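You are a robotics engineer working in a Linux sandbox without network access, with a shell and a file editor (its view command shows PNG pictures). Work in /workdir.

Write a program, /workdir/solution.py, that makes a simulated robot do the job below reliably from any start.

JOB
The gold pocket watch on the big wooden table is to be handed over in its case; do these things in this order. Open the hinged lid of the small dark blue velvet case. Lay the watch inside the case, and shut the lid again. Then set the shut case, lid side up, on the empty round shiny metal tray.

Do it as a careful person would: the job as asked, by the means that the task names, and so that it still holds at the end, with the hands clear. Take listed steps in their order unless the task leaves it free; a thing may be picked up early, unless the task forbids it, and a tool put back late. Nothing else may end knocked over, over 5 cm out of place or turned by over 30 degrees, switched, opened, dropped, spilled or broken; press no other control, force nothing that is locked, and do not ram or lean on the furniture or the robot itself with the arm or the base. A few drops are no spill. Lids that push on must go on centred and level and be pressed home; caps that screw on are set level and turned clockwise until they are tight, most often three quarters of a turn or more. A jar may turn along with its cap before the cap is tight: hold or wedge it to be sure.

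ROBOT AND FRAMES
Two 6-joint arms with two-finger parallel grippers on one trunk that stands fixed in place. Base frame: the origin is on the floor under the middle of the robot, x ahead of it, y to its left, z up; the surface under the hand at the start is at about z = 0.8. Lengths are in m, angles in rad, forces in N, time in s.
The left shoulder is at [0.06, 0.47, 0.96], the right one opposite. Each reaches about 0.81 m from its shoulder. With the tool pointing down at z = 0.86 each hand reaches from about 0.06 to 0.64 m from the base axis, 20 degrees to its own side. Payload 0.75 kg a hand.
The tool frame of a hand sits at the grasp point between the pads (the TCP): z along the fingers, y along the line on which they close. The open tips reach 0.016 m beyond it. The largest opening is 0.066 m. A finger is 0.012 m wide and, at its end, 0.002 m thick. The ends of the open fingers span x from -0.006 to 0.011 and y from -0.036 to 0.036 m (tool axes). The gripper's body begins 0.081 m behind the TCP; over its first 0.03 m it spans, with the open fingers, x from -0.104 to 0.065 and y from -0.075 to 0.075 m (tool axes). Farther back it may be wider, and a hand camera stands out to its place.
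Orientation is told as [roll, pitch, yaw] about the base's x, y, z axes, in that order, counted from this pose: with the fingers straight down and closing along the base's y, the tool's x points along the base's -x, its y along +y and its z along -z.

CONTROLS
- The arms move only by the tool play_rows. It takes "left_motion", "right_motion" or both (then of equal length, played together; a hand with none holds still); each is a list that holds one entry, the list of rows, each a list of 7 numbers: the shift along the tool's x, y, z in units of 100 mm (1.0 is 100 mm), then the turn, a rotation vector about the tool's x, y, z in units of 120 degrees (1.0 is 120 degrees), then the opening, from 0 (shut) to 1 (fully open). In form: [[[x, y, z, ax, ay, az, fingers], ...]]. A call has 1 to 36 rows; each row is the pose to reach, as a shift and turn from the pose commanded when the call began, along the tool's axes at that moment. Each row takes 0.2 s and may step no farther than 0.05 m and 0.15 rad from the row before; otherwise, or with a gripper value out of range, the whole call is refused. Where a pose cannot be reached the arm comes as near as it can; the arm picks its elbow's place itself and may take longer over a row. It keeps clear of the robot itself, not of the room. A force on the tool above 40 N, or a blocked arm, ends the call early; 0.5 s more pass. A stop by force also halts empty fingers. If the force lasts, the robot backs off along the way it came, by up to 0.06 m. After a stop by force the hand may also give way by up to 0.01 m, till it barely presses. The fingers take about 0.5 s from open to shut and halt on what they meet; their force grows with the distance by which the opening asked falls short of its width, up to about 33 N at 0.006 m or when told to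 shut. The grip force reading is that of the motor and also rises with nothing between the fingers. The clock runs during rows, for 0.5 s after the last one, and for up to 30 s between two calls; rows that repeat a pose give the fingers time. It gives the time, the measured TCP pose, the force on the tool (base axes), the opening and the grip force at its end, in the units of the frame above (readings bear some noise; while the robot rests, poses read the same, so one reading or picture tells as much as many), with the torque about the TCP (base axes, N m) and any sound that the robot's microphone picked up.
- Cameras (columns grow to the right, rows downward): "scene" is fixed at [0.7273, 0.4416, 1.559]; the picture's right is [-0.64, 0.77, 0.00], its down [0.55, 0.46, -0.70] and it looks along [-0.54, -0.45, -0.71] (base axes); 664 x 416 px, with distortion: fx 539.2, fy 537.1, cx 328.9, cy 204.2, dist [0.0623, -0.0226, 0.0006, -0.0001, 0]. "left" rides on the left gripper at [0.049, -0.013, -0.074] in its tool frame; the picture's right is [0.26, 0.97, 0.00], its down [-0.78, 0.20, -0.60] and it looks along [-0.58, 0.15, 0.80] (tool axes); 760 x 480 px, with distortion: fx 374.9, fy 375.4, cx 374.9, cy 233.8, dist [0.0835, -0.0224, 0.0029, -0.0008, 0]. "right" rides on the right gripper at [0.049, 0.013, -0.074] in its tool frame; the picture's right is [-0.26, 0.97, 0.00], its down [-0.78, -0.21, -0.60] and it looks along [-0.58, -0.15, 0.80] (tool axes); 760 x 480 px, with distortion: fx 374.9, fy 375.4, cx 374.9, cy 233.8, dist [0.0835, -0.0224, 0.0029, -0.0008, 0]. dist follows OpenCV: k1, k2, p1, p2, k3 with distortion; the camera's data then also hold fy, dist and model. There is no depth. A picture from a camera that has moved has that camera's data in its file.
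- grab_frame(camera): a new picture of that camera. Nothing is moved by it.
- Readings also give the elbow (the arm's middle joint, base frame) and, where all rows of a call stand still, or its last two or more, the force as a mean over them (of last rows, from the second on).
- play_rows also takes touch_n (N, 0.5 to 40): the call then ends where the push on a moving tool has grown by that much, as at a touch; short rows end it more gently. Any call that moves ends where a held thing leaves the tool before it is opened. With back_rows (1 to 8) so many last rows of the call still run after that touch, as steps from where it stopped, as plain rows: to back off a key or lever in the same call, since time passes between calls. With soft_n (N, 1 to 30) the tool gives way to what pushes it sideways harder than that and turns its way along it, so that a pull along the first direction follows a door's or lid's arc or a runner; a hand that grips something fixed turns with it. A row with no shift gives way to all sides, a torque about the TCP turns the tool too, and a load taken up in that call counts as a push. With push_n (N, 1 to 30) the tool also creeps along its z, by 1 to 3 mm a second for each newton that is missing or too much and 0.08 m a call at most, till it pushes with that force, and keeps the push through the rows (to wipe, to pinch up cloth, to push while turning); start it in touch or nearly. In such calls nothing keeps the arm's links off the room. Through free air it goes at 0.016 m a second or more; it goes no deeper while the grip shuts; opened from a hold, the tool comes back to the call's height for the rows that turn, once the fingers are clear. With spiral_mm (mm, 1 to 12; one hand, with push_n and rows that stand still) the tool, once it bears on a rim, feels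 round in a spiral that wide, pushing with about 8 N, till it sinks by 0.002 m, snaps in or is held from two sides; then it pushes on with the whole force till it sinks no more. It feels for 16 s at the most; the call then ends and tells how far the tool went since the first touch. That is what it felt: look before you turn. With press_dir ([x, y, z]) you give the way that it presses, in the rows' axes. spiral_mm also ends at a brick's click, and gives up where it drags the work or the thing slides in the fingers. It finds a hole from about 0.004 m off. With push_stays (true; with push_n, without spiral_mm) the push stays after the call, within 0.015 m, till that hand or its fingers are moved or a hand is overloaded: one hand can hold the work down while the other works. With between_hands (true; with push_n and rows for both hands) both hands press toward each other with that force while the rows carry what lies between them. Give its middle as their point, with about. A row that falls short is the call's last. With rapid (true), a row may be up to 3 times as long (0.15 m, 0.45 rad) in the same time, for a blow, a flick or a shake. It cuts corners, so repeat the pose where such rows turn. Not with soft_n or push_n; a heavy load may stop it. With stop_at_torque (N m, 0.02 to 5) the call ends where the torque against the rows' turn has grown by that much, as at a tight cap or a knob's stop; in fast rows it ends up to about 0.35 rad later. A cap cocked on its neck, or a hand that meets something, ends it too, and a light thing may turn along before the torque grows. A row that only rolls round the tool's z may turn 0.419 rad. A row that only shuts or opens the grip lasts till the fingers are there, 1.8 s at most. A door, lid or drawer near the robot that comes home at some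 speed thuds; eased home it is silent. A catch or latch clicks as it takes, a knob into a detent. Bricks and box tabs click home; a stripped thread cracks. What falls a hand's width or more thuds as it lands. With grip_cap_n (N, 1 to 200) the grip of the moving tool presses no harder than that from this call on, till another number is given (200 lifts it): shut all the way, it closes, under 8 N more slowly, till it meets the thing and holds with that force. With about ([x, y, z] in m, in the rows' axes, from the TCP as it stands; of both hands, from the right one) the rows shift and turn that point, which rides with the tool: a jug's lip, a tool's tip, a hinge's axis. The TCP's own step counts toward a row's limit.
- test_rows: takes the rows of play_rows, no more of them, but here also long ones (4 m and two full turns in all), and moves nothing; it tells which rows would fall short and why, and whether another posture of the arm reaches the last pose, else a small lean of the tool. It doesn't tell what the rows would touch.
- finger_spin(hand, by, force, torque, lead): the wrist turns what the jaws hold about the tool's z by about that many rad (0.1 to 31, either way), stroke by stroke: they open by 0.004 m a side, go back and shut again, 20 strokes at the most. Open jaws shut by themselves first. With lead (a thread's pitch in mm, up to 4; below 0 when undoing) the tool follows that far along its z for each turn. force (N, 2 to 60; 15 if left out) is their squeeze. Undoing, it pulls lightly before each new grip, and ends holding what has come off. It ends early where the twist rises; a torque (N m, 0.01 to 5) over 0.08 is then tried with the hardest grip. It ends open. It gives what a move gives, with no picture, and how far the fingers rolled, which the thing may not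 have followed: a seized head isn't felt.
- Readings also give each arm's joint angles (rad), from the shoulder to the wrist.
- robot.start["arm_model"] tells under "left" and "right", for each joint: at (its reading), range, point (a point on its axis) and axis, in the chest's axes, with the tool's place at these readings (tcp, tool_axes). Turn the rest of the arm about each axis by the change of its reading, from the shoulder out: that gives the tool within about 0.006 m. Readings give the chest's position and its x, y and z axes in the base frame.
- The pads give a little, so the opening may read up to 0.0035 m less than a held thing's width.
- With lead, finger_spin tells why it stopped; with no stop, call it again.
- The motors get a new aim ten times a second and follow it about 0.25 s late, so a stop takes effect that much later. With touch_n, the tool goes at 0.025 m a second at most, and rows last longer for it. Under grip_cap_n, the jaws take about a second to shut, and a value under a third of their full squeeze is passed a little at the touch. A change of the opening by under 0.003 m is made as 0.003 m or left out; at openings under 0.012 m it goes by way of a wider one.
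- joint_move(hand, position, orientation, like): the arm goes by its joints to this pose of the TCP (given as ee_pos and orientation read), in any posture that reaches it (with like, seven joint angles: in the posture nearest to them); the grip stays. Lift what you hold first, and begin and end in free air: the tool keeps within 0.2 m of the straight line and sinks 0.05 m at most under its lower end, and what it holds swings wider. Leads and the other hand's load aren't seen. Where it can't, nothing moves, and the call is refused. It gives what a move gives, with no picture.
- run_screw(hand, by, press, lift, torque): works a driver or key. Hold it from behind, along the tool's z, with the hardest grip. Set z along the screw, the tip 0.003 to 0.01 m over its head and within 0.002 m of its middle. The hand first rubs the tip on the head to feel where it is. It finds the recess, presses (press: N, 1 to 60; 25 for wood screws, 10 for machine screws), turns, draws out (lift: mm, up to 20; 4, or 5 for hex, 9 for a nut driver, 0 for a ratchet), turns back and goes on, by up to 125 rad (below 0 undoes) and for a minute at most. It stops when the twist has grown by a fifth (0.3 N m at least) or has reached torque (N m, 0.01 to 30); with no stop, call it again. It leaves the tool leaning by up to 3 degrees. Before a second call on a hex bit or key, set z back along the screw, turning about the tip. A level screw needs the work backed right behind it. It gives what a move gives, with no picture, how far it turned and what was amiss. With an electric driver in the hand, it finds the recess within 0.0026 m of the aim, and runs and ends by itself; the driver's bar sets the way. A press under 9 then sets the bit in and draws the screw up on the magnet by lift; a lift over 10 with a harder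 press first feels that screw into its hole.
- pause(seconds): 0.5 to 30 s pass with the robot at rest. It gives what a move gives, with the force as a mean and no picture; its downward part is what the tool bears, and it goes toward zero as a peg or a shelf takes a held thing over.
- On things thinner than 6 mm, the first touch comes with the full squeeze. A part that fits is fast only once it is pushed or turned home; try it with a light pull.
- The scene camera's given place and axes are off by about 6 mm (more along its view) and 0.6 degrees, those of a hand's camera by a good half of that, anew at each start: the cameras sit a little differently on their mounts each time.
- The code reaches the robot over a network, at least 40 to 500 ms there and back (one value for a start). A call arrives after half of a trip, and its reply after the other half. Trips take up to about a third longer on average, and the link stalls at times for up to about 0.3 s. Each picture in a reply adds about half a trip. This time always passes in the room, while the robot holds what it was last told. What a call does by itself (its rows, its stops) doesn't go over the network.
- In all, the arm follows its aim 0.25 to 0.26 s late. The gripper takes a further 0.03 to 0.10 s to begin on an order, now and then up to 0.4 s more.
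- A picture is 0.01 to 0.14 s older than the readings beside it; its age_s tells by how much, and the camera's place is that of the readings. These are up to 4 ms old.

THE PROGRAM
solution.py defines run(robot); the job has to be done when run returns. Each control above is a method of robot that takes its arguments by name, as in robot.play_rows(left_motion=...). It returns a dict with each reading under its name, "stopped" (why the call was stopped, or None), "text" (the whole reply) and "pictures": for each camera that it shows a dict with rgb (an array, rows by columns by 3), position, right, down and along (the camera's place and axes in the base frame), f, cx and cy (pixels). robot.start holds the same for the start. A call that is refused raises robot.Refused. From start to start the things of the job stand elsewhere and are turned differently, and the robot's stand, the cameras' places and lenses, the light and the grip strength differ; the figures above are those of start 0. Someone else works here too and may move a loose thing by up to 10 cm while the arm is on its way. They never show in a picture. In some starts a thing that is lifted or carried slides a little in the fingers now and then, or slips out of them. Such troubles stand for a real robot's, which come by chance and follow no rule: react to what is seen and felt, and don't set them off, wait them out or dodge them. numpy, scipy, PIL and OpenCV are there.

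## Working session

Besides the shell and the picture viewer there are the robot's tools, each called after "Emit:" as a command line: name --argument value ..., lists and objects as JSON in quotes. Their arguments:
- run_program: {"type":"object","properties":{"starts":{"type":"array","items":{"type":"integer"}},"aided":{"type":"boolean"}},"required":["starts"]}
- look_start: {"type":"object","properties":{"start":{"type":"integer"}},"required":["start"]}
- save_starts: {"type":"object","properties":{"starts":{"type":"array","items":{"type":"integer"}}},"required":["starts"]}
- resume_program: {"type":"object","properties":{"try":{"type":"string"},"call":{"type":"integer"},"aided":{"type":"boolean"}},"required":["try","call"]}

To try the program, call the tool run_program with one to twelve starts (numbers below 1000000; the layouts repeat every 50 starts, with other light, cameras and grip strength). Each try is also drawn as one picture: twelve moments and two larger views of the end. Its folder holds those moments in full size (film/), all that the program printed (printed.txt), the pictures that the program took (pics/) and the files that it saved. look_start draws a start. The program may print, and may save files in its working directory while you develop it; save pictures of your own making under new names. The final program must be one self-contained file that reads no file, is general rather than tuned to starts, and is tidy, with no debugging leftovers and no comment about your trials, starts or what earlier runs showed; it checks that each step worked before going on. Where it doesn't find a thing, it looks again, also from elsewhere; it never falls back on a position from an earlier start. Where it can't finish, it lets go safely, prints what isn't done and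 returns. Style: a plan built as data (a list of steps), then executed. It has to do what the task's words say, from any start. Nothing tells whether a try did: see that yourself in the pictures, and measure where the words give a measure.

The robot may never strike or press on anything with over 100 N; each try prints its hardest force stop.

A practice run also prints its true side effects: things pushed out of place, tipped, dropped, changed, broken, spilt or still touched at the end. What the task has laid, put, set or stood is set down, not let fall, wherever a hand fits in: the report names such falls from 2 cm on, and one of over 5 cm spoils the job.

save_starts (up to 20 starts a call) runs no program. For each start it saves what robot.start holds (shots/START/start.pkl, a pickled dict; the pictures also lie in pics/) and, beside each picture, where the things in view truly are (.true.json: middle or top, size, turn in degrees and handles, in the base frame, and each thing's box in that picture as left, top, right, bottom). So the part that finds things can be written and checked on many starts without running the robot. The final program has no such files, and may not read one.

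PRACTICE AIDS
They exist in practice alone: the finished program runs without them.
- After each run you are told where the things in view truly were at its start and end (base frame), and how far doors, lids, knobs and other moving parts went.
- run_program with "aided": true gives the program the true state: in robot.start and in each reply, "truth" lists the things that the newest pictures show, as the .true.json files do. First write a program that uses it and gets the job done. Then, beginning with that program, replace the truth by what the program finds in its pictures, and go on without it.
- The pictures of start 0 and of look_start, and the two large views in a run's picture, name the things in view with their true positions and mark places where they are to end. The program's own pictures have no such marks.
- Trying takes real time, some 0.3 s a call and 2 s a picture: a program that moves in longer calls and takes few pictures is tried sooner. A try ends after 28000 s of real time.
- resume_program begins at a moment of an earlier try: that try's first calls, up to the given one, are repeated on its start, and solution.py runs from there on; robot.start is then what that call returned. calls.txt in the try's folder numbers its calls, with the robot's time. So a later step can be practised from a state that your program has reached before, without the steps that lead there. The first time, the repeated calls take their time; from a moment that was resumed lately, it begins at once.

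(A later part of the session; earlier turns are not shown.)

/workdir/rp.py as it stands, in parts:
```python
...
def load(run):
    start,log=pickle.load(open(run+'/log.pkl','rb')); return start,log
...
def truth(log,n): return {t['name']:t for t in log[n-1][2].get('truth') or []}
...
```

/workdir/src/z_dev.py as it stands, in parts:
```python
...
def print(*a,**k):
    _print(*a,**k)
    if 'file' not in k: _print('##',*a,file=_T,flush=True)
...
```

Emit:
run_program --starts '[7002,7005,7008,7009,7010,7012,7013,7016,7020,7021]' --aided true

```text
start 7002: the program ran to its end; ended at 280 s after 183 calls; force stops 0; side effects: none; picture: runs/028_start7002/film.png
truly, at the start (base frame, m): jewel case lid middle [0.498, -0.159, 0.829], turned to -0.0 degrees (shut 0.0, open 100.0); pocket watch middle [0.385, -0.122, 0.806], turned 118.0 degrees; jewel case inside top [0.498, -0.159, 0.806], turned 119.0 degrees; velvet jewel case middle [0.498, -0.159, 0.811], turned 119.0 degrees; tarnished salver middle [0.358, 0.175, 0.808], turned -73.0 degrees; napkin ring middle [0.37, -0.4, 0.813], turned 90.0 degrees; juice glass middle [0.65, 0.13, 0.843], turned 90.0 degrees; walnut middle [0.644, -0.009, 0.82], turned -45.0 degrees; walnut middle [0.644, -0.051, 0.82], turned 50.0 degrees; walnut middle [0.68, 0.012, 0.82], turned -78.0 degrees; nut dish middle [0.68, -0.03, 0.81], turned 90.0 degrees; walnut middle [0.68, -0.072, 0.82], turned 102.0 degrees; walnut middle [0.716, -0.009, 0.82], turned -130.0 degrees; leather coaster middle [0.625, -0.21, 0.803], turned 90.0 degrees; walnut middle [0.716, -0.051, 0.82], turned 135.0 degrees; orange half middle [0.68, 0.27, 0.826], turned 90.0 degrees
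truly, at the end (base frame, m): jewel case lid middle [0.358, 0.171, 0.833], turned to -0.0 degrees (shut 0.0, open 100.0); jewel case inside top [0.358, 0.171, 0.81], turned 14.0 degrees; velvet jewel case middle [0.358, 0.171, 0.815], turned 14.0 degrees; tarnished salver middle [0.358, 0.175, 0.808], turned -73.0 degrees; napkin ring middle [0.37, -0.4, 0.813], turned 90.0 degrees; lighter trigger middle [0.615, -0.592, 0.823], slid to -0.0 (shut 0.0, open 0.005); candle lighter middle [0.615, -0.62, 0.81], turned -90.0 degrees; leather coaster middle [0.625, -0.41, 0.803], turned 90.0 degrees
truly, parts that move: jewel case lid turns from 0 (shut) to 100 (open) degrees: -0 at the start, -0 to 96.1 on the way, -0 at the end; lighter trigger slides from 0 (shut) to 5 (open) mm: -0 at the start, -0 to -0 on the way, -0 at the end
lay the watch in the case: the right arm was stopped: stopped in row 6 (right hand): the held thing left the tool; the commanded pose is now the measured one
Done: the watch is in its shut case on the tray.
calls 183 t 280 real 828 near (0.04, 'leather coaster')

start 7005: the program ran to its end; ended at 222 s after 161 calls; force stops 0; side effects: none; picture: runs/028_start7005/film.png
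truly, at the start (base frame, m): jewel case lid middle [0.361, -0.207, 0.829], turned to -0.0 degrees (shut 0.0, open 100.0); pocket watch middle [0.48, -0.112, 0.806], turned -33.0 degrees; jewel case inside top [0.361, -0.207, 0.806], turned 147.0 degrees; velvet jewel case middle [0.361, -0.207, 0.811], turned 147.0 degrees; tarnished salver middle [0.397, 0.289, 0.808], turned 96.0 degrees; leather coaster middle [0.575, -0.31, 0.803], turned 90.0 degrees; napkin ring middle [0.32, -0.4, 0.813], turned 90.0 degrees; leather coaster middle [0.575, -0.41, 0.803], turned 90.0 degrees; leather coaster middle [0.575, -0.21, 0.803], turned 90.0 degrees; candle lighter middle [0.565, -0.62, 0.81], turned -90.0 degrees; walnut middle [0.594, -0.051, 0.82], turned 50.0 degrees; walnut middle [0.63, -0.072, 0.82], turned 102.0 degrees; napkin middle [0.75, -0.35, 0.802], its own corners [[0.831, -0.432, 0.801], [0.832, -0.425, 0.802], [0.826, -0.427, 0.803], [0.824, -0.429, 0.804]], 26% lying open; walnut middle [0.594, -0.009, 0.82], turned -45.0 degrees; walnut middle [0.666, -0.051, 0.82], turned 135.0 degrees; nut dish middle [0.63, -0.03, 0.81], turned 90.0 degrees
truly, at the end (base frame, m): jewel case lid middle [0.395, 0.29, 0.833], turned to -0.0 degrees (shut 0.0, open 100.0); jewel case inside top [0.395, 0.29, 0.81], turned -164.0 degrees; velvet jewel case middle [0.395, 0.29, 0.815], turned -164.0 degrees; tarnished salver middle [0.397, 0.289, 0.808], turned 96.0 degrees; napkin ring middle [0.32, -0.4, 0.813], turned 90.0 degrees; lighter trigger middle [0.565, -0.592, 0.823], slid to -0.0 (shut 0.0, open 0.005); candle lighter middle [0.565, -0.62, 0.81], turned -90.0 degrees; leather coaster middle [0.575, -0.41, 0.803], turned 90.0 degrees; leather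 coaster middle [0.575, -0.31, 0.803], turned 90.0 degrees
truly, parts that move: jewel case lid turns from 0 (shut) to 100 (open) degrees: -0 at the start, -0 to 95.9 on the way, -0 at the end; lighter trigger slides from 0 (shut) to 5 (open) mm: -0 at the start, -0 to -0 on the way, -0 at the end
Done: the watch is in its shut case on the tray.
calls 161 t 222 real 595 near (0.057, 'leather coaster')

start 7008: the program ran to its end; ended at 205 s after 123 calls; force stops 0; side effects: none; picture: runs/028_start7008/film.png
truly, at the start (base frame, m): jewel case lid middle [0.37, -0.182, 0.829], turned to -0.0 degrees (shut 0.0, open 100.0); pocket watch middle [0.505, -0.137, 0.806], turned 131.0 degrees; jewel case inside top [0.37, -0.182, 0.806], turned -174.0 degrees; velvet jewel case middle [0.37, -0.182, 0.811], turned -174.0 degrees; tarnished salver middle [0.422, 0.127, 0.808], turned -10.0 degrees; napkin ring middle [0.37, -0.4, 0.813], turned 90.0 degrees; walnut middle [0.644, -0.009, 0.82], turned -45.0 degrees; walnut middle [0.644, -0.051, 0.82], turned 50.0 degrees; juice glass middle [0.65, 0.13, 0.843], turned 90.0 degrees; walnut middle [0.68, 0.012, 0.82], turned -78.0 degrees; leather coaster middle [0.625, -0.31, 0.803], turned 90.0 degrees; nut dish middle [0.68, -0.03, 0.81], turned 90.0 degrees; leather coaster middle [0.625, -0.41, 0.803], turned 90.0 degrees; walnut middle [0.68, -0.072, 0.82], turned 102.0 degrees; leather coaster middle [0.625, -0.21, 0.803], turned 90.0 degrees; walnut middle [0.716, -0.009, 0.82], turned -130.0 degrees
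truly, at the end (base frame, m): jewel case lid middle [0.42, 0.127, 0.833], turned to -0.0 degrees (shut 0.0, open 100.0); pocket watch middle [0.421, 0.129, 0.816], turned 122.0 degrees; jewel case inside top [0.42, 0.127, 0.81], turned -120.0 degrees; velvet jewel case middle [0.42, 0.127, 0.815], turned -120.0 degrees; tarnished salver middle [0.422, 0.127, 0.808], turned -10.0 degrees; napkin ring middle [0.37, -0.4, 0.813], turned 90.0 degrees; lighter trigger middle [0.615, -0.592, 0.823], slid to -0.0 (shut 0.0, open 0.005); candle lighter middle [0.615, -0.62, 0.81], turned -90.0 degrees; leather coaster middle [0.625, -0.41, 0.803], turned 90.0 degrees
truly, parts that move: jewel case lid turns from 0 (shut) to 100 (open) degrees: -0 at the start, -0 to 97.6 on the way, -0 at the end; lighter trigger slides from 0 (shut) to 5 (open) mm: -0 at the start, -0 to -0 on the way, -0 at the end
Done: the watch is in its shut case on the tray.
calls 123 t 204 real 562 near (0.081, 'leather coaster')

start 7009: the program ran to its end; ended at 264 s after 152 calls; force stops 0; side effects: none; picture: runs/028_start7009/film.png
truly, at the start (base frame, m): jewel case lid middle [0.292, -0.144, 0.829], turned to -0.0 degrees (shut 0.0, open 100.0); pocket watch middle [0.356, -0.008, 0.806], turned 161.0 degrees; jewel case inside top [0.292, -0.144, 0.806], turned 170.0 degrees; velvet jewel case middle [0.292, -0.144, 0.811], turned 170.0 degrees; tarnished salver middle [0.385, 0.18, 0.808], turned 140.0 degrees; napkin ring middle [0.32, -0.35, 0.813], turned 90.0 degrees; leather coaster middle [0.575, -0.26, 0.803], turned 90.0 degrees; leather coaster middle [0.575, -0.36, 0.803], turned 90.0 degrees; leather coaster middle [0.575, -0.16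, 0.803], turned 90.0 degrees; walnut middle [0.594, 0.041, 0.82], turned -45.0 degrees; walnut middle [0.594, -0.001, 0.82], turned 50.0 degrees; juice glass middle [0.6, 0.18, 0.843], turned 90.0 degrees; walnut middle [0.63, 0.062, 0.82], turned -78.0 degrees; candle lighter middle [0.565, -0.57, 0.81], turned -90.0 degrees; nut dish middle [0.63, 0.02, 0.81], turned 90.0 degrees; walnut middle [0.63, -0.022, 0.82], turned 102.0 degrees
truly, at the end (base frame, m): jewel case lid middle [0.383, 0.181, 0.833], turned to -0.0 degrees (shut 0.0, open 100.0); jewel case inside top [0.383, 0.181, 0.81], turned 180.0 degrees; velvet jewel case middle [0.383, 0.181, 0.815], turned 180.0 degrees; tarnished salver middle [0.385, 0.18, 0.808], turned 140.0 degrees; napkin ring middle [0.32, -0.35, 0.813], turned 90.0 degrees; lighter trigger middle [0.565, -0.542, 0.823], slid to -0.0 (shut 0.0, open 0.005); candle lighter middle [0.565, -0.57, 0.81], turned -90.0 degrees; orange half middle [0.596, 0.38, 0.826], turned 90.0 degrees; leather coaster middle [0.575, -0.36, 0.803], turned 90.0 degrees; side plate middle [0.63, 0.36, 0.81], turned 90.0 degrees; leather coaster middle [0.575, -0.26, 0.803], turned 90.0 degrees; orange half middle [0.63, 0.32, 0.826], turned 90.0 degrees
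truly, parts that move: jewel case lid turns from 0 (shut) to 100 (open) degrees: -0 at the start, -0 to 98.3 on the way, -0 at the end; lighter trigger slides from 0 (shut) to 5 (open) mm: -0 at the start, -0 to -0 on the way, -0 at the end
Done: the watch is in its shut case on the tray.
calls 152 t 264 real 736 near (0.107, 'napkin ring')

start 7010: the program ran to its end; ended at 251 s after 163 calls; force stops 0; side effects: none; picture: runs/028_start7010/film.png
truly, at the start (base frame, m): jewel case lid middle [0.386, -0.08, 0.829], turned to -0.0 degrees (shut 0.0, open 100.0); pocket watch middle [0.286, -0.029, 0.806], turned 148.0 degrees; jewel case inside top [0.386, -0.08, 0.806], turned 114.0 degrees; velvet jewel case middle [0.386, -0.08, 0.811], turned 114.0 degrees; tarnished salver middle [0.384, 0.288, 0.808], turned 72.0 degrees; napkin ring middle [0.32, -0.35, 0.813], turned 90.0 degrees; juice glass middle [0.6, 0.18, 0.843], turned 90.0 degrees; leather coaster middle [0.575, -0.16, 0.803], turned 90.0 degrees; walnut middle [0.594, 0.041, 0.82], turned -45.0 degrees; walnut middle [0.594, -0.001, 0.82], turned 50.0 degrees; leather coaster middle [0.575, -0.26, 0.803], turned 90.0 degrees; walnut middle [0.63, 0.062, 0.82], turned -78.0 degrees; nut dish middle [0.63, 0.02, 0.81], turned 90.0 degrees; walnut middle [0.63, -0.022, 0.82], turned 102.0 degrees; walnut middle [0.666, 0.041, 0.82], turned -130.0 degrees; leather coaster middle [0.575, -0.36, 0.803], turned 90.0 degrees
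truly, at the end (base frame, m): jewel case lid middle [0.386, 0.289, 0.833], turned to -0.0 degrees (shut 0.0, open 100.0); jewel case inside top [0.386, 0.289, 0.81], turned 75.0 degrees; velvet jewel case middle [0.386, 0.289, 0.815], turned 75.0 degrees; tarnished salver middle [0.384, 0.288, 0.808], turned 72.0 degrees; napkin ring middle [0.32, -0.35, 0.813], turned 90.0 degrees; lighter trigger middle [0.565, -0.542, 0.823], slid to -0.0 (shut 0.0, open 0.005); candle lighter middle [0.565, -0.57, 0.81], turned -90.0 degrees; leather coaster middle [0.575, -0.36, 0.803], turned 90.0 degrees; leather coaster middle [0.575, -0.26, 0.803], turned 90.0 degrees
truly, parts that move: jewel case lid turns from 0 (shut) to 100 (open) degrees: -0 at the start, -0 to 96.8 on the way, -0 at the end; lighter trigger slides from 0 (shut) to 5 (open) mm: -0 at the start, -0 to -0 on the way, -0 at the end
Done: the watch is in its shut case on the tray.
calls 163 t 251 real 677 near (0.07, 'leather coaster')

start 7012: the program ran to its end; ended at 199 s after 145 calls; force stops 0; side effects: none; picture: runs/028_start7012/film.png
truly, at the start (base frame, m): jewel case lid middle [0.404, -0.158, 0.829], turned to -0.0 degrees (shut 0.0, open 100.0); pocket watch middle [0.518, -0.03, 0.806], turned 86.0 degrees; jewel case inside top [0.404, -0.158, 0.806], turned -165.0 degrees; velvet jewel case middle [0.404, -0.158, 0.811], turned -165.0 degrees; tarnished salver middle [0.406, 0.228, 0.808], turned 62.0 degrees; napkin ring middle [0.37, -0.4, 0.813], turned 90.0 degrees; juice glass middle [0.65, 0.13, 0.843], turned 90.0 degrees; leather coaster middle [0.625, -0.31, 0.803], turned 90.0 degrees; walnut middle [0.644, -0.009, 0.82], turned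 -45.0 degrees; leather coaster middle [0.625, -0.21, 0.803], turned 90.0 degrees; walnut middle [0.644, -0.051, 0.82], turned 50.0 degrees; leather coaster middle [0.625, -0.41, 0.803], turned 90.0 degrees; walnut middle [0.68, 0.012, 0.82], turned -78.0 degrees; nut dish middle [0.68, -0.03, 0.81], turned 90.0 degrees; walnut middle [0.68, -0.072, 0.82], turned 102.0 degrees; walnut middle [0.716, -0.009, 0.82], turned -130.0 degrees
truly, at the end (base frame, m): jewel case lid middle [0.409, 0.229, 0.833], turned to -0.0 degrees (shut 0.0, open 100.0); jewel case inside top [0.409, 0.229, 0.81], turned 90.0 degrees; velvet jewel case middle [0.409, 0.229, 0.815], turned 90.0 degrees; tarnished salver middle [0.406, 0.228, 0.808], turned 62.0 degrees; napkin ring middle [0.37, -0.4, 0.813], turned 90.0 degrees; lighter trigger middle [0.615, -0.592, 0.823], slid to -0.0 (shut 0.0, open 0.005); candle lighter middle [0.615, -0.62, 0.81], turned -90.0 degrees; leather coaster middle [0.625, -0.41, 0.803], turned 90.0 degrees
truly, parts that move: jewel case lid turns from 0 (shut) to 100 (open) degrees: -0 at the start, -0 to 98.8 on the way, -0 at the end; lighter trigger slides from 0 (shut) to 5 (open) mm: -0 at the start, -0 to -0 on the way, -0 at the end
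Done: the watch is in its shut case on the tray.
calls 145 t 199 real 566 near (0.048, 'nut dish')

start 7013: the program ran to its end; ended at 240 s after 153 calls; force stops 0; side effects: none; picture: runs/028_start7013/film.png
truly, at the start (base frame, m): jewel case lid middle [0.403, -0.228, 0.829], turned to -0.0 degrees (shut 0.0, open 100.0); pocket watch middle [0.451, -0.061, 0.806], turned 3.0 degrees; jewel case inside top [0.403, -0.228, 0.806], turned 128.0 degrees; velvet jewel case middle [0.403, -0.228, 0.811], turned 128.0 degrees; tarnished salver middle [0.468, 0.121, 0.808], turned 178.0 degrees; napkin ring middle [0.37, -0.4, 0.813], turned 90.0 degrees; walnut middle [0.644, -0.009, 0.82], turned -45.0 degrees; walnut middle [0.644, -0.051, 0.82], turned 50.0 degrees; juice glass middle [0.65, 0.13, 0.843], turned 90.0 degrees; walnut middle [0.68, 0.012, 0.82], turned -78.0 degrees; leather coaster middle [0.625, -0.41, 0.803], turned 90.0 degrees; leather coaster middle [0.625, -0.31, 0.803], turned 90.0 degrees; nut dish middle [0.68, -0.03, 0.81], turned 90.0 degrees; walnut middle [0.68, -0.072, 0.82], turned 102.0 degrees; lighter trigger middle [0.615, -0.592, 0.823], slid to -0.0 (shut 0.0, open 0.005); walnut middle [0.716, -0.009, 0.82], turned -130.0 degrees
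truly, at the end (base frame, m): jewel case lid middle [0.458, 0.113, 0.833], turned to -0.0 degrees (shut 0.0, open 100.0); pocket watch middle [0.459, 0.114, 0.816], turned 122.0 degrees; jewel case inside top [0.458, 0.113, 0.81], turned 61.0 degrees; velvet jewel case middle [0.458, 0.113, 0.815], turned 61.0 degrees; tarnished salver middle [0.468, 0.121, 0.808], turned 178.0 degrees; napkin ring middle [0.37, -0.4, 0.813], turned 90.0 degrees; lighter trigger middle [0.615, -0.592, 0.823], slid to -0.0 (shut 0.0, open 0.005); candle lighter middle [0.615, -0.62, 0.81], turned -90.0 degrees; leather coaster middle [0.625, -0.41, 0.803], turned 90.0 degrees
truly, parts that move: jewel case lid turns from 0 (shut) to 100 (open) degrees: -0 at the start, -0 to 96.8 on the way, -0 at the end; lighter trigger slides from 0 (shut) to 5 (open) mm: -0 at the start, -0 to -0 on the way, -0 at the end
Done: the watch is in its shut case on the tray.
calls 153 t 240 real 622 near (0.028, 'napkin ring')

start 7016: the program ran to its end; ended at 294 s after 210 calls; force stops 0; side effects: none; picture: runs/028_start7016/film.png
truly, at the start (base frame, m): jewel case lid middle [0.477, -0.102, 0.829], turned to -0.0 degrees (shut 0.0, open 100.0); pocket watch middle [0.391, -0.158, 0.806], turned -93.0 degrees; jewel case inside top [0.477, -0.102, 0.806], turned 76.0 degrees; velvet jewel case middle [0.477, -0.102, 0.811], turned 76.0 degrees; tarnished salver middle [0.315, 0.161, 0.808], turned 93.0 degrees; leather coaster middle [0.575, -0.26, 0.803], turned 90.0 degrees; napkin ring middle [0.32, -0.45, 0.813], turned 90.0 degrees; leather coaster middle [0.575, -0.36, 0.803], turned 90.0 degrees; juice glass middle [0.6, 0.08, 0.843], turned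 90.0 degrees; walnut middle [0.594, -0.101, 0.82], turned 50.0 degrees; leather coaster middle [0.575, -0.46, 0.803], turned 90.0 degrees; walnut middle [0.63, -0.122, 0.82], turned 102.0 degrees; walnut middle [0.594, -0.059, 0.82], turned -45.0 degrees; orange half middle [0.596, 0.28, 0.826], turned 90.0 degrees; orange half middle [0.63, 0.22, 0.826], turned 90.0 degrees; nut dish middle [0.63, -0.08, 0.81], turned 90.0 degrees
truly, at the end (base frame, m): jewel case lid middle [0.316, 0.16, 0.833], turned to -0.0 degrees (shut 0.0, open 100.0); jewel case inside top [0.316, 0.16, 0.81], turned 74.0 degrees; velvet jewel case middle [0.316, 0.16, 0.815], turned 74.0 degrees; tarnished salver middle [0.315, 0.161, 0.808], turned 93.0 degrees; napkin ring middle [0.32, -0.45, 0.813], turned 90.0 degrees; leather coaster middle [0.575, -0.46, 0.803], turned 90.0 degrees; leather coaster middle [0.575, -0.36, 0.803], turned 90.0 degrees; candle lighter middle [0.565, -0.67, 0.81], turned -90.0 degrees; leather coaster middle [0.575, -0.26, 0.803], turned 90.0 degrees
truly, parts that move: jewel case lid turns from 0 (shut) to 100 (open) degrees: -0 at the start, -0 to 96.5 on the way, -0 at the end; lighter trigger slides from 0 (shut) to 5 (open) mm: -0 at the start, -0 to -0 on the way, -0 at the end
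open the lid: the right arm was stopped: stopped in row 7 (right hand): the held thing left the tool; the commanded pose is now the measured one
lay the watch in the case: the right arm was stopped: stopped in row 8 (right hand): the held thing left the tool; the commanded pose is now the measured one
set the case on the tray: the left arm was stopped: stopped in row 8 (left hand): the held thing left the tool; the commanded pose is now the measured one
Done: the watch is in its shut case on the tray.
calls 210 t 294 real 809 near (0.047, 'nut dish')

start 7020: the program ran to its end; ended at 221 s after 150 calls; force stops 0; side effects: none; picture: runs/028_start7020/film.png
truly, at the start (base frame, m): jewel case lid middle [0.416, -0.167, 0.829], turned to -0.0 degrees (shut 0.0, open 100.0); pocket watch middle [0.498, -0.019, 0.806], turned -72.0 degrees; jewel case inside top [0.416, -0.167, 0.806], turned 20.0 degrees; velvet jewel case middle [0.416, -0.167, 0.811], turned 20.0 degrees; tarnished salver middle [0.355, 0.018, 0.808], turned 89.0 degrees; napkin ring middle [0.32, -0.4, 0.813], turned 90.0 degrees; juice glass middle [0.6, 0.13, 0.843], turned 90.0 degrees; walnut middle [0.594, -0.009, 0.82], turned -45.0 degrees; walnut middle [0.594, -0.05, 0.82], turned 50.0 degrees; walnut middle [0.63, 0.012, 0.82], turned -78.0 degrees; leather coaster middle [0.575, -0.21, 0.803], turned 90.0 degrees; nut dish middle [0.63, -0.03, 0.81], turned 90.0 degrees; leather coaster middle [0.575, -0.31, 0.803], turned 90.0 degrees; walnut middle [0.666, -0.009, 0.82], turned -130.0 degrees; orange half middle [0.63, 0.27, 0.826], turned 90.0 degrees; walnut middle [0.666, -0.05, 0.82], turned 135.0 degrees
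truly, at the end (base frame, m): jewel case lid middle [0.356, 0.019, 0.833], turned to -0.0 degrees (shut 0.0, open 100.0); pocket watch middle [0.354, 0.018, 0.816], turned -44.0 degrees; jewel case inside top [0.356, 0.019, 0.81], turned 15.0 degrees; velvet jewel case middle [0.356, 0.019, 0.815], turned 15.0 degrees; tarnished salver middle [0.355, 0.018, 0.808], turned 89.0 degrees; napkin ring middle [0.32, -0.4, 0.813], turned 90.0 degrees; lighter trigger middle [0.565, -0.592, 0.823], slid to -0.0 (shut 0.0, open 0.005); candle lighter middle [0.565, -0.62, 0.81], turned -90.0 degrees; leather coaster middle [0.575, -0.41, 0.803], turned 90.0 degrees; orange half middle [0.595, 0.33, 0.826], turned 90.0 degrees; leather coaster middle [0.575, -0.31, 0.803], turned 90.0 degrees; water jug middle [0.64, 0.67, 0.905], turned -70.0 degrees
truly, parts that move: jewel case lid turns from 0 (shut) to 100 (open) degrees: -0 at the start, -0 to 98.9 on the way, -0 at the end; lighter trigger slides from 0 (shut) to 5 (open) mm: -0 at the start, -0 to -0 on the way, -0 at the end
open the lid: the case is not as it was
Done: the watch is in its shut case on the tray.
calls 150 t 220 real 626 near (0.042, 'nut dish')

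start 7021: the program ran to its end; ended at 281 s after 186 calls; force stops 0; side effects: none; picture: runs/028_start7021/film.png
truly, at the start (base frame, m): jewel case lid middle [0.466, -0.254, 0.829], turned to -0.0 degrees (shut 0.0, open 100.0); pocket watch middle [0.335, -0.004, 0.806], turned 145.0 degrees; jewel case inside top [0.466, -0.254, 0.806], turned 73.0 degrees; velvet jewel case middle [0.466, -0.254, 0.811], turned 73.0 degrees; tarnished salver middle [0.379, 0.205, 0.808], turned 15.0 degrees; napkin ring middle [0.32, -0.4, 0.813], turned 90.0 degrees; walnut middle [0.594, -0.009, 0.82], turned -45.0 degrees; walnut middle [0.594, -0.051, 0.82], turned 50.0 degrees; juice glass middle [0.6, 0.13, 0.843], turned 90.0 degrees; walnut middle [0.63, 0.012, 0.82], turned -78.0 degrees; nut dish middle [0.63, -0.03, 0.81], turned 90.0 degrees; walnut middle [0.63, -0.072, 0.82], turned 102.0 degrees; leather coaster middle [0.575, -0.31, 0.803], turned 90.0 degrees; leather coaster middle [0.575, -0.41, 0.803], turned 90.0 degrees; walnut middle [0.666, -0.009, 0.82], turned -130.0 degrees; walnut middle [0.666, -0.051, 0.82], turned 135.0 degrees
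truly, at the end (base frame, m): jewel case lid middle [0.386, 0.199, 0.833], turned to -0.0 degrees (shut 0.0, open 100.0); jewel case inside top [0.386, 0.199, 0.81], turned 77.0 degrees; velvet jewel case middle [0.386, 0.199, 0.815], turned 77.0 degrees; tarnished salver middle [0.379, 0.205, 0.808], turned 15.0 degrees; napkin ring middle [0.32, -0.4, 0.813], turned 90.0 degrees; lighter trigger middle [0.565, -0.592, 0.823], slid to -0.0 (shut 0.0, open 0.005); candle lighter middle [0.565, -0.62, 0.81], turned -90.0 degrees; leather coaster middle [0.575, -0.41, 0.803], turned 90.0 degrees; leather coaster middle [0.575, -0.31, 0.803], turned 90.0 degrees
truly, parts that move: jewel case lid turns from 0 (shut) to 100 (open) degrees: -0 at the start, -0 to 97.9 on the way, -0 at the end; lighter trigger slides from 0 (shut) to 5 (open) mm: -0 at the start, -0 to -0 on the way, -0 at the end
open the lid: the case is not as it was
Done: the watch is in its shut case on the tray.
calls 186 t 280 real 770 near (0.034, 'leather coaster')
```

```bash
cd /workdir; cat > r5.py <<'E'
import glob,sys,numpy as np,rp
for run in sorted(glob.glob('runs/'+sys.argv[1])):
    start,log=rp.load(run); last=None
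    for i in range(1,len(log)+1):
        T=rp.truth(log,i)
        if 'pocket watch' in T and 'velvet jewel case' in T:
            last=(i,np.round(1000*(np.array(T['pocket watch']['centre'])-T['velvet jewel case']['centre'])),T['pocket watch']['tilt'],T.get('jewel case lid',{}).get('now'))
    print(run[5:],len(log),last)
E
python3 r5.py '02[78]_*'; grep -n -B3 -A6 '^## ' runs/028_start7016/trace.txt | cut -c1-190 | head -50
```

```text
027_start6029 151 (147, array([0., 2., 1.]), 0, -0.0)
027_start7015 172 (139, array([ 1., -2.,  1.]), 0, -0.0)
027_start7029 169 (135, array([-1., -4.,  1.]), 0, -0.0)
027_start8029 169 (141, array([-1.,  1.,  1.]), 0, -0.0)
028_start7002 183 (148, array([0., 2., 1.]), 0, -0.0)
028_start7005 161 (103, array([-2.,  1.,  1.]), 0, -0.0)
028_start7008 123 (123, array([1., 2., 1.]), 0, -0.0)
028_start7009 152 (121, array([ 1., -1.,  1.]), 0, -0.0)
028_start7010 163 (108, array([-1., -2.,  1.]), 0, -0.0)
028_start7012 145 (116, array([-1.,  2.,  1.]), 0, -0.0)
028_start7013 153 (153, array([1., 1., 1.]), 0, -0.0)
028_start7016 210 (155, array([-1., -1.,  1.]), 0, -0.0)
028_start7020 150 (150, array([-2., -1.,  1.]), 0, -0.0)
028_start7021 186 (154, array([1., 2., 1.]), 0, -0.0)
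38- 25    33 carry  
39-  !! 26 stopped in row 7 (right hand): the held thing left the tool; the commanded pose is now the measured one ['heard: thud']
40- 27    37  > right [393.4 -101.9 843.0][-105.9 11.9] miss[80.1 -24.0 0.7] q[-177.1 94.0 -164.1 49.5 91.0 -268.8] F[-2.  -1.2 -1.7]
41:## open the lid: the right arm was stopped: stopped in row 7 (right hand): the held thing left the tool; the commanded pose is now the measured one
42- 27    37 recover 
43- 28    38  grip (0.012,) -> 12.2 f 0.1
44- 29    40  > right [391.8 -104.3 919.9][-105.7 5.8] miss[-1.4 -1.3 -0.1] q[-0.6 -4.5 7.7 2.2 -0.4 -5.7] F[-14.5 -14.7  -4.6]
45- 30    44 > right [279.7 -471.4 1046.9][-178.3 1.4] miss[-2.1 0.3 0.3] q[3.2 -11.9 7.8 -2.2 -3.4 2.5] F[11.3  1.3  6.1]
46- 31    44 look scene True 1.00/1.00/0.3 1.00/1.00/0.3 0.50/1.00/0.8 0.82/1.00/1.7 0.22/1.00/0.9 case [438.6 -103.9 800.0] tilt[0.0 -0.0] yaw[-18.5] lid[-0.0] ERR[-5.4 -5.9 -0.0] [-0.5] tt
47- 31    44 look scene True 0.75/1.00/0.2 0.75/1.00/0.3 0.75/1.00/0.1 0.75/1.00/0.1 0.79/1.00/0.2 watch [385.1 -164.6 800.0] tilt[-0.0 0.0] yaw[0.9] ERR[-5.9 -6.6 0.0] [3.9] ttilt 0
--
131- 92   129 lift 
132-  !! 93 stopped in row 8 (right hand): the held thing left the tool; the commanded pose is now the measured one []
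133- 94   134  > right [386.7 -159.1 839.4][-57.3 7.9] miss[-0.9 0.8 1.9] q[3.3 -4.3 -0.0 -1.8 2.7 2.9] F[-4.8 -3.9 -3.7]
134:## lay the watch in the case: the right arm was stopped: stopped in row 8 (right hand): the held thing left the tool; the commanded pose is now the measured one
135- 94   134 recover 
136- 95   136  grip (0.012,) -> 12.2 f 0.0
137- 96   138  > right [385.9 -161.5 922.0][-57.4 3.9] miss[-2.0 -1.2 2.0] q[0.5 -10.3 9.3 1.2 -0.3 2.4] F[-3.1 -3.6 -8.9]
138- 97   143 > right [279.7 -472.8 1045.8][-178.8 0.9] miss[-0.7 0.4 -0.1] q[3.6 0.2 0.0 -2.1 3.3 -0.2] F[11.2  0.1  6.5]
139- 98   143 look scene True 0.96/1.00/0.4 case [312.7 -61.1 800.0] tilt[0.0 -0.0] yaw[-20.0] lid[95.7] ERR[-4.3 -4.2 0.0] [-0.0] ttilt 0 tlid 96.5
140- 98   143 look scene True 0.88/1.00/0.1 watch [385.8 -160.7 800.0] tilt[-0.0 0.0] yaw[1.0] ERR[-4.2 -4.7 0.0] [2.0] ttilt 0
--
246-172   241 carry  tray
247-  !! 173 stopped in row 8 (left hand): the held thing left the tool; the commanded pose is now the measured one []
248-174   245  > left [272.1 9.7 839.7][75.1 12.0] miss[-21.5 -77.4 -0.1] q[132.3 155.2 -266.5 -35.8 86.3 161.9] F[  6.6 -11.4  -1.1]
249:## set the case on the tray: the left arm was stopped: stopped in row 8 (left hand): the held thing left the tool; the commanded pose is now the measured one
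250-174   245 recover 
251-175   247  grip (0.012,) -> 12.2 f 0.0
252-176   249  > left [273.8 11.1 922.1][74.7 5.8] miss[0.7 -0.7 2.1] q[3.4 -0.5 -6.5 -10.7 3.2 1.0] F[-0.2  2.2 -7.7]
253-177   253 > left [280.8 469.4 1044.9][-179.5 0.3] miss[0.3 -0.6 -2.1] q[5.7 -1.0 7.9 -3.2 -9.4 4.9] F[12.5 -2.   3.9]
254-178   253 look scene True 1.00/1.00/0.2 1.00/1.00/0.3 0.51/1.00/0.4 0.47/1.00/0.6 0.63/1.00/0.6 case [268.3 -54.3 800.0] tilt[0.0 0.0] yaw[-13.3] lid[0.0] ERR[-3.7 -3.3 -0.0] [-0.3] ttil
255-178   253 look scene True 0.82/1.00/0.0 0.82/1.00/0.0 0.82/1.00/0.0 tray [312.2 157.5 800.0] tilt[-0.0 -0.0] yaw[0.6] ERR[-2.8 -3.5 0.0] ttilt 0
--
299-209   294 > left [280.3 471.3 1048.5][-179.7 0.3] miss[-0.5 1.2 1.4] q[-7.4 -3.1 -2.2 2.2 2.8 -10.2] F[11.8 -1.2  3.6]
300-210   294 look scene True 0.69/1.00/0.3 0.69/1.00/0.3 0.69/1.00/0.2 0.70/1.00/0.4 0.70/1.00/0.6 case [312.6 157.0 804.8] tilt[-0.1 -0.4] yaw[-15.1] lid[0.0] ERR[-3.4 -3.0 0.8] [0.9] ttil
301-210   294 look scene True 0.77/1.00/0.0 0.77/1.00/0.0 0.79/1.00/0.0 0.79/1.00/0.2 0.79/1.00/0.2 tray [312.1 157.4 800.0] tilt[0.0 -0.0] yaw[0.1] ERR[-2.9 -3.6 0.0] ttilt 0
302:## Done: the watch is in its shut case on the tray.
303:## calls 210 t 294 real 809 near (0.047, 'nut dish')
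```

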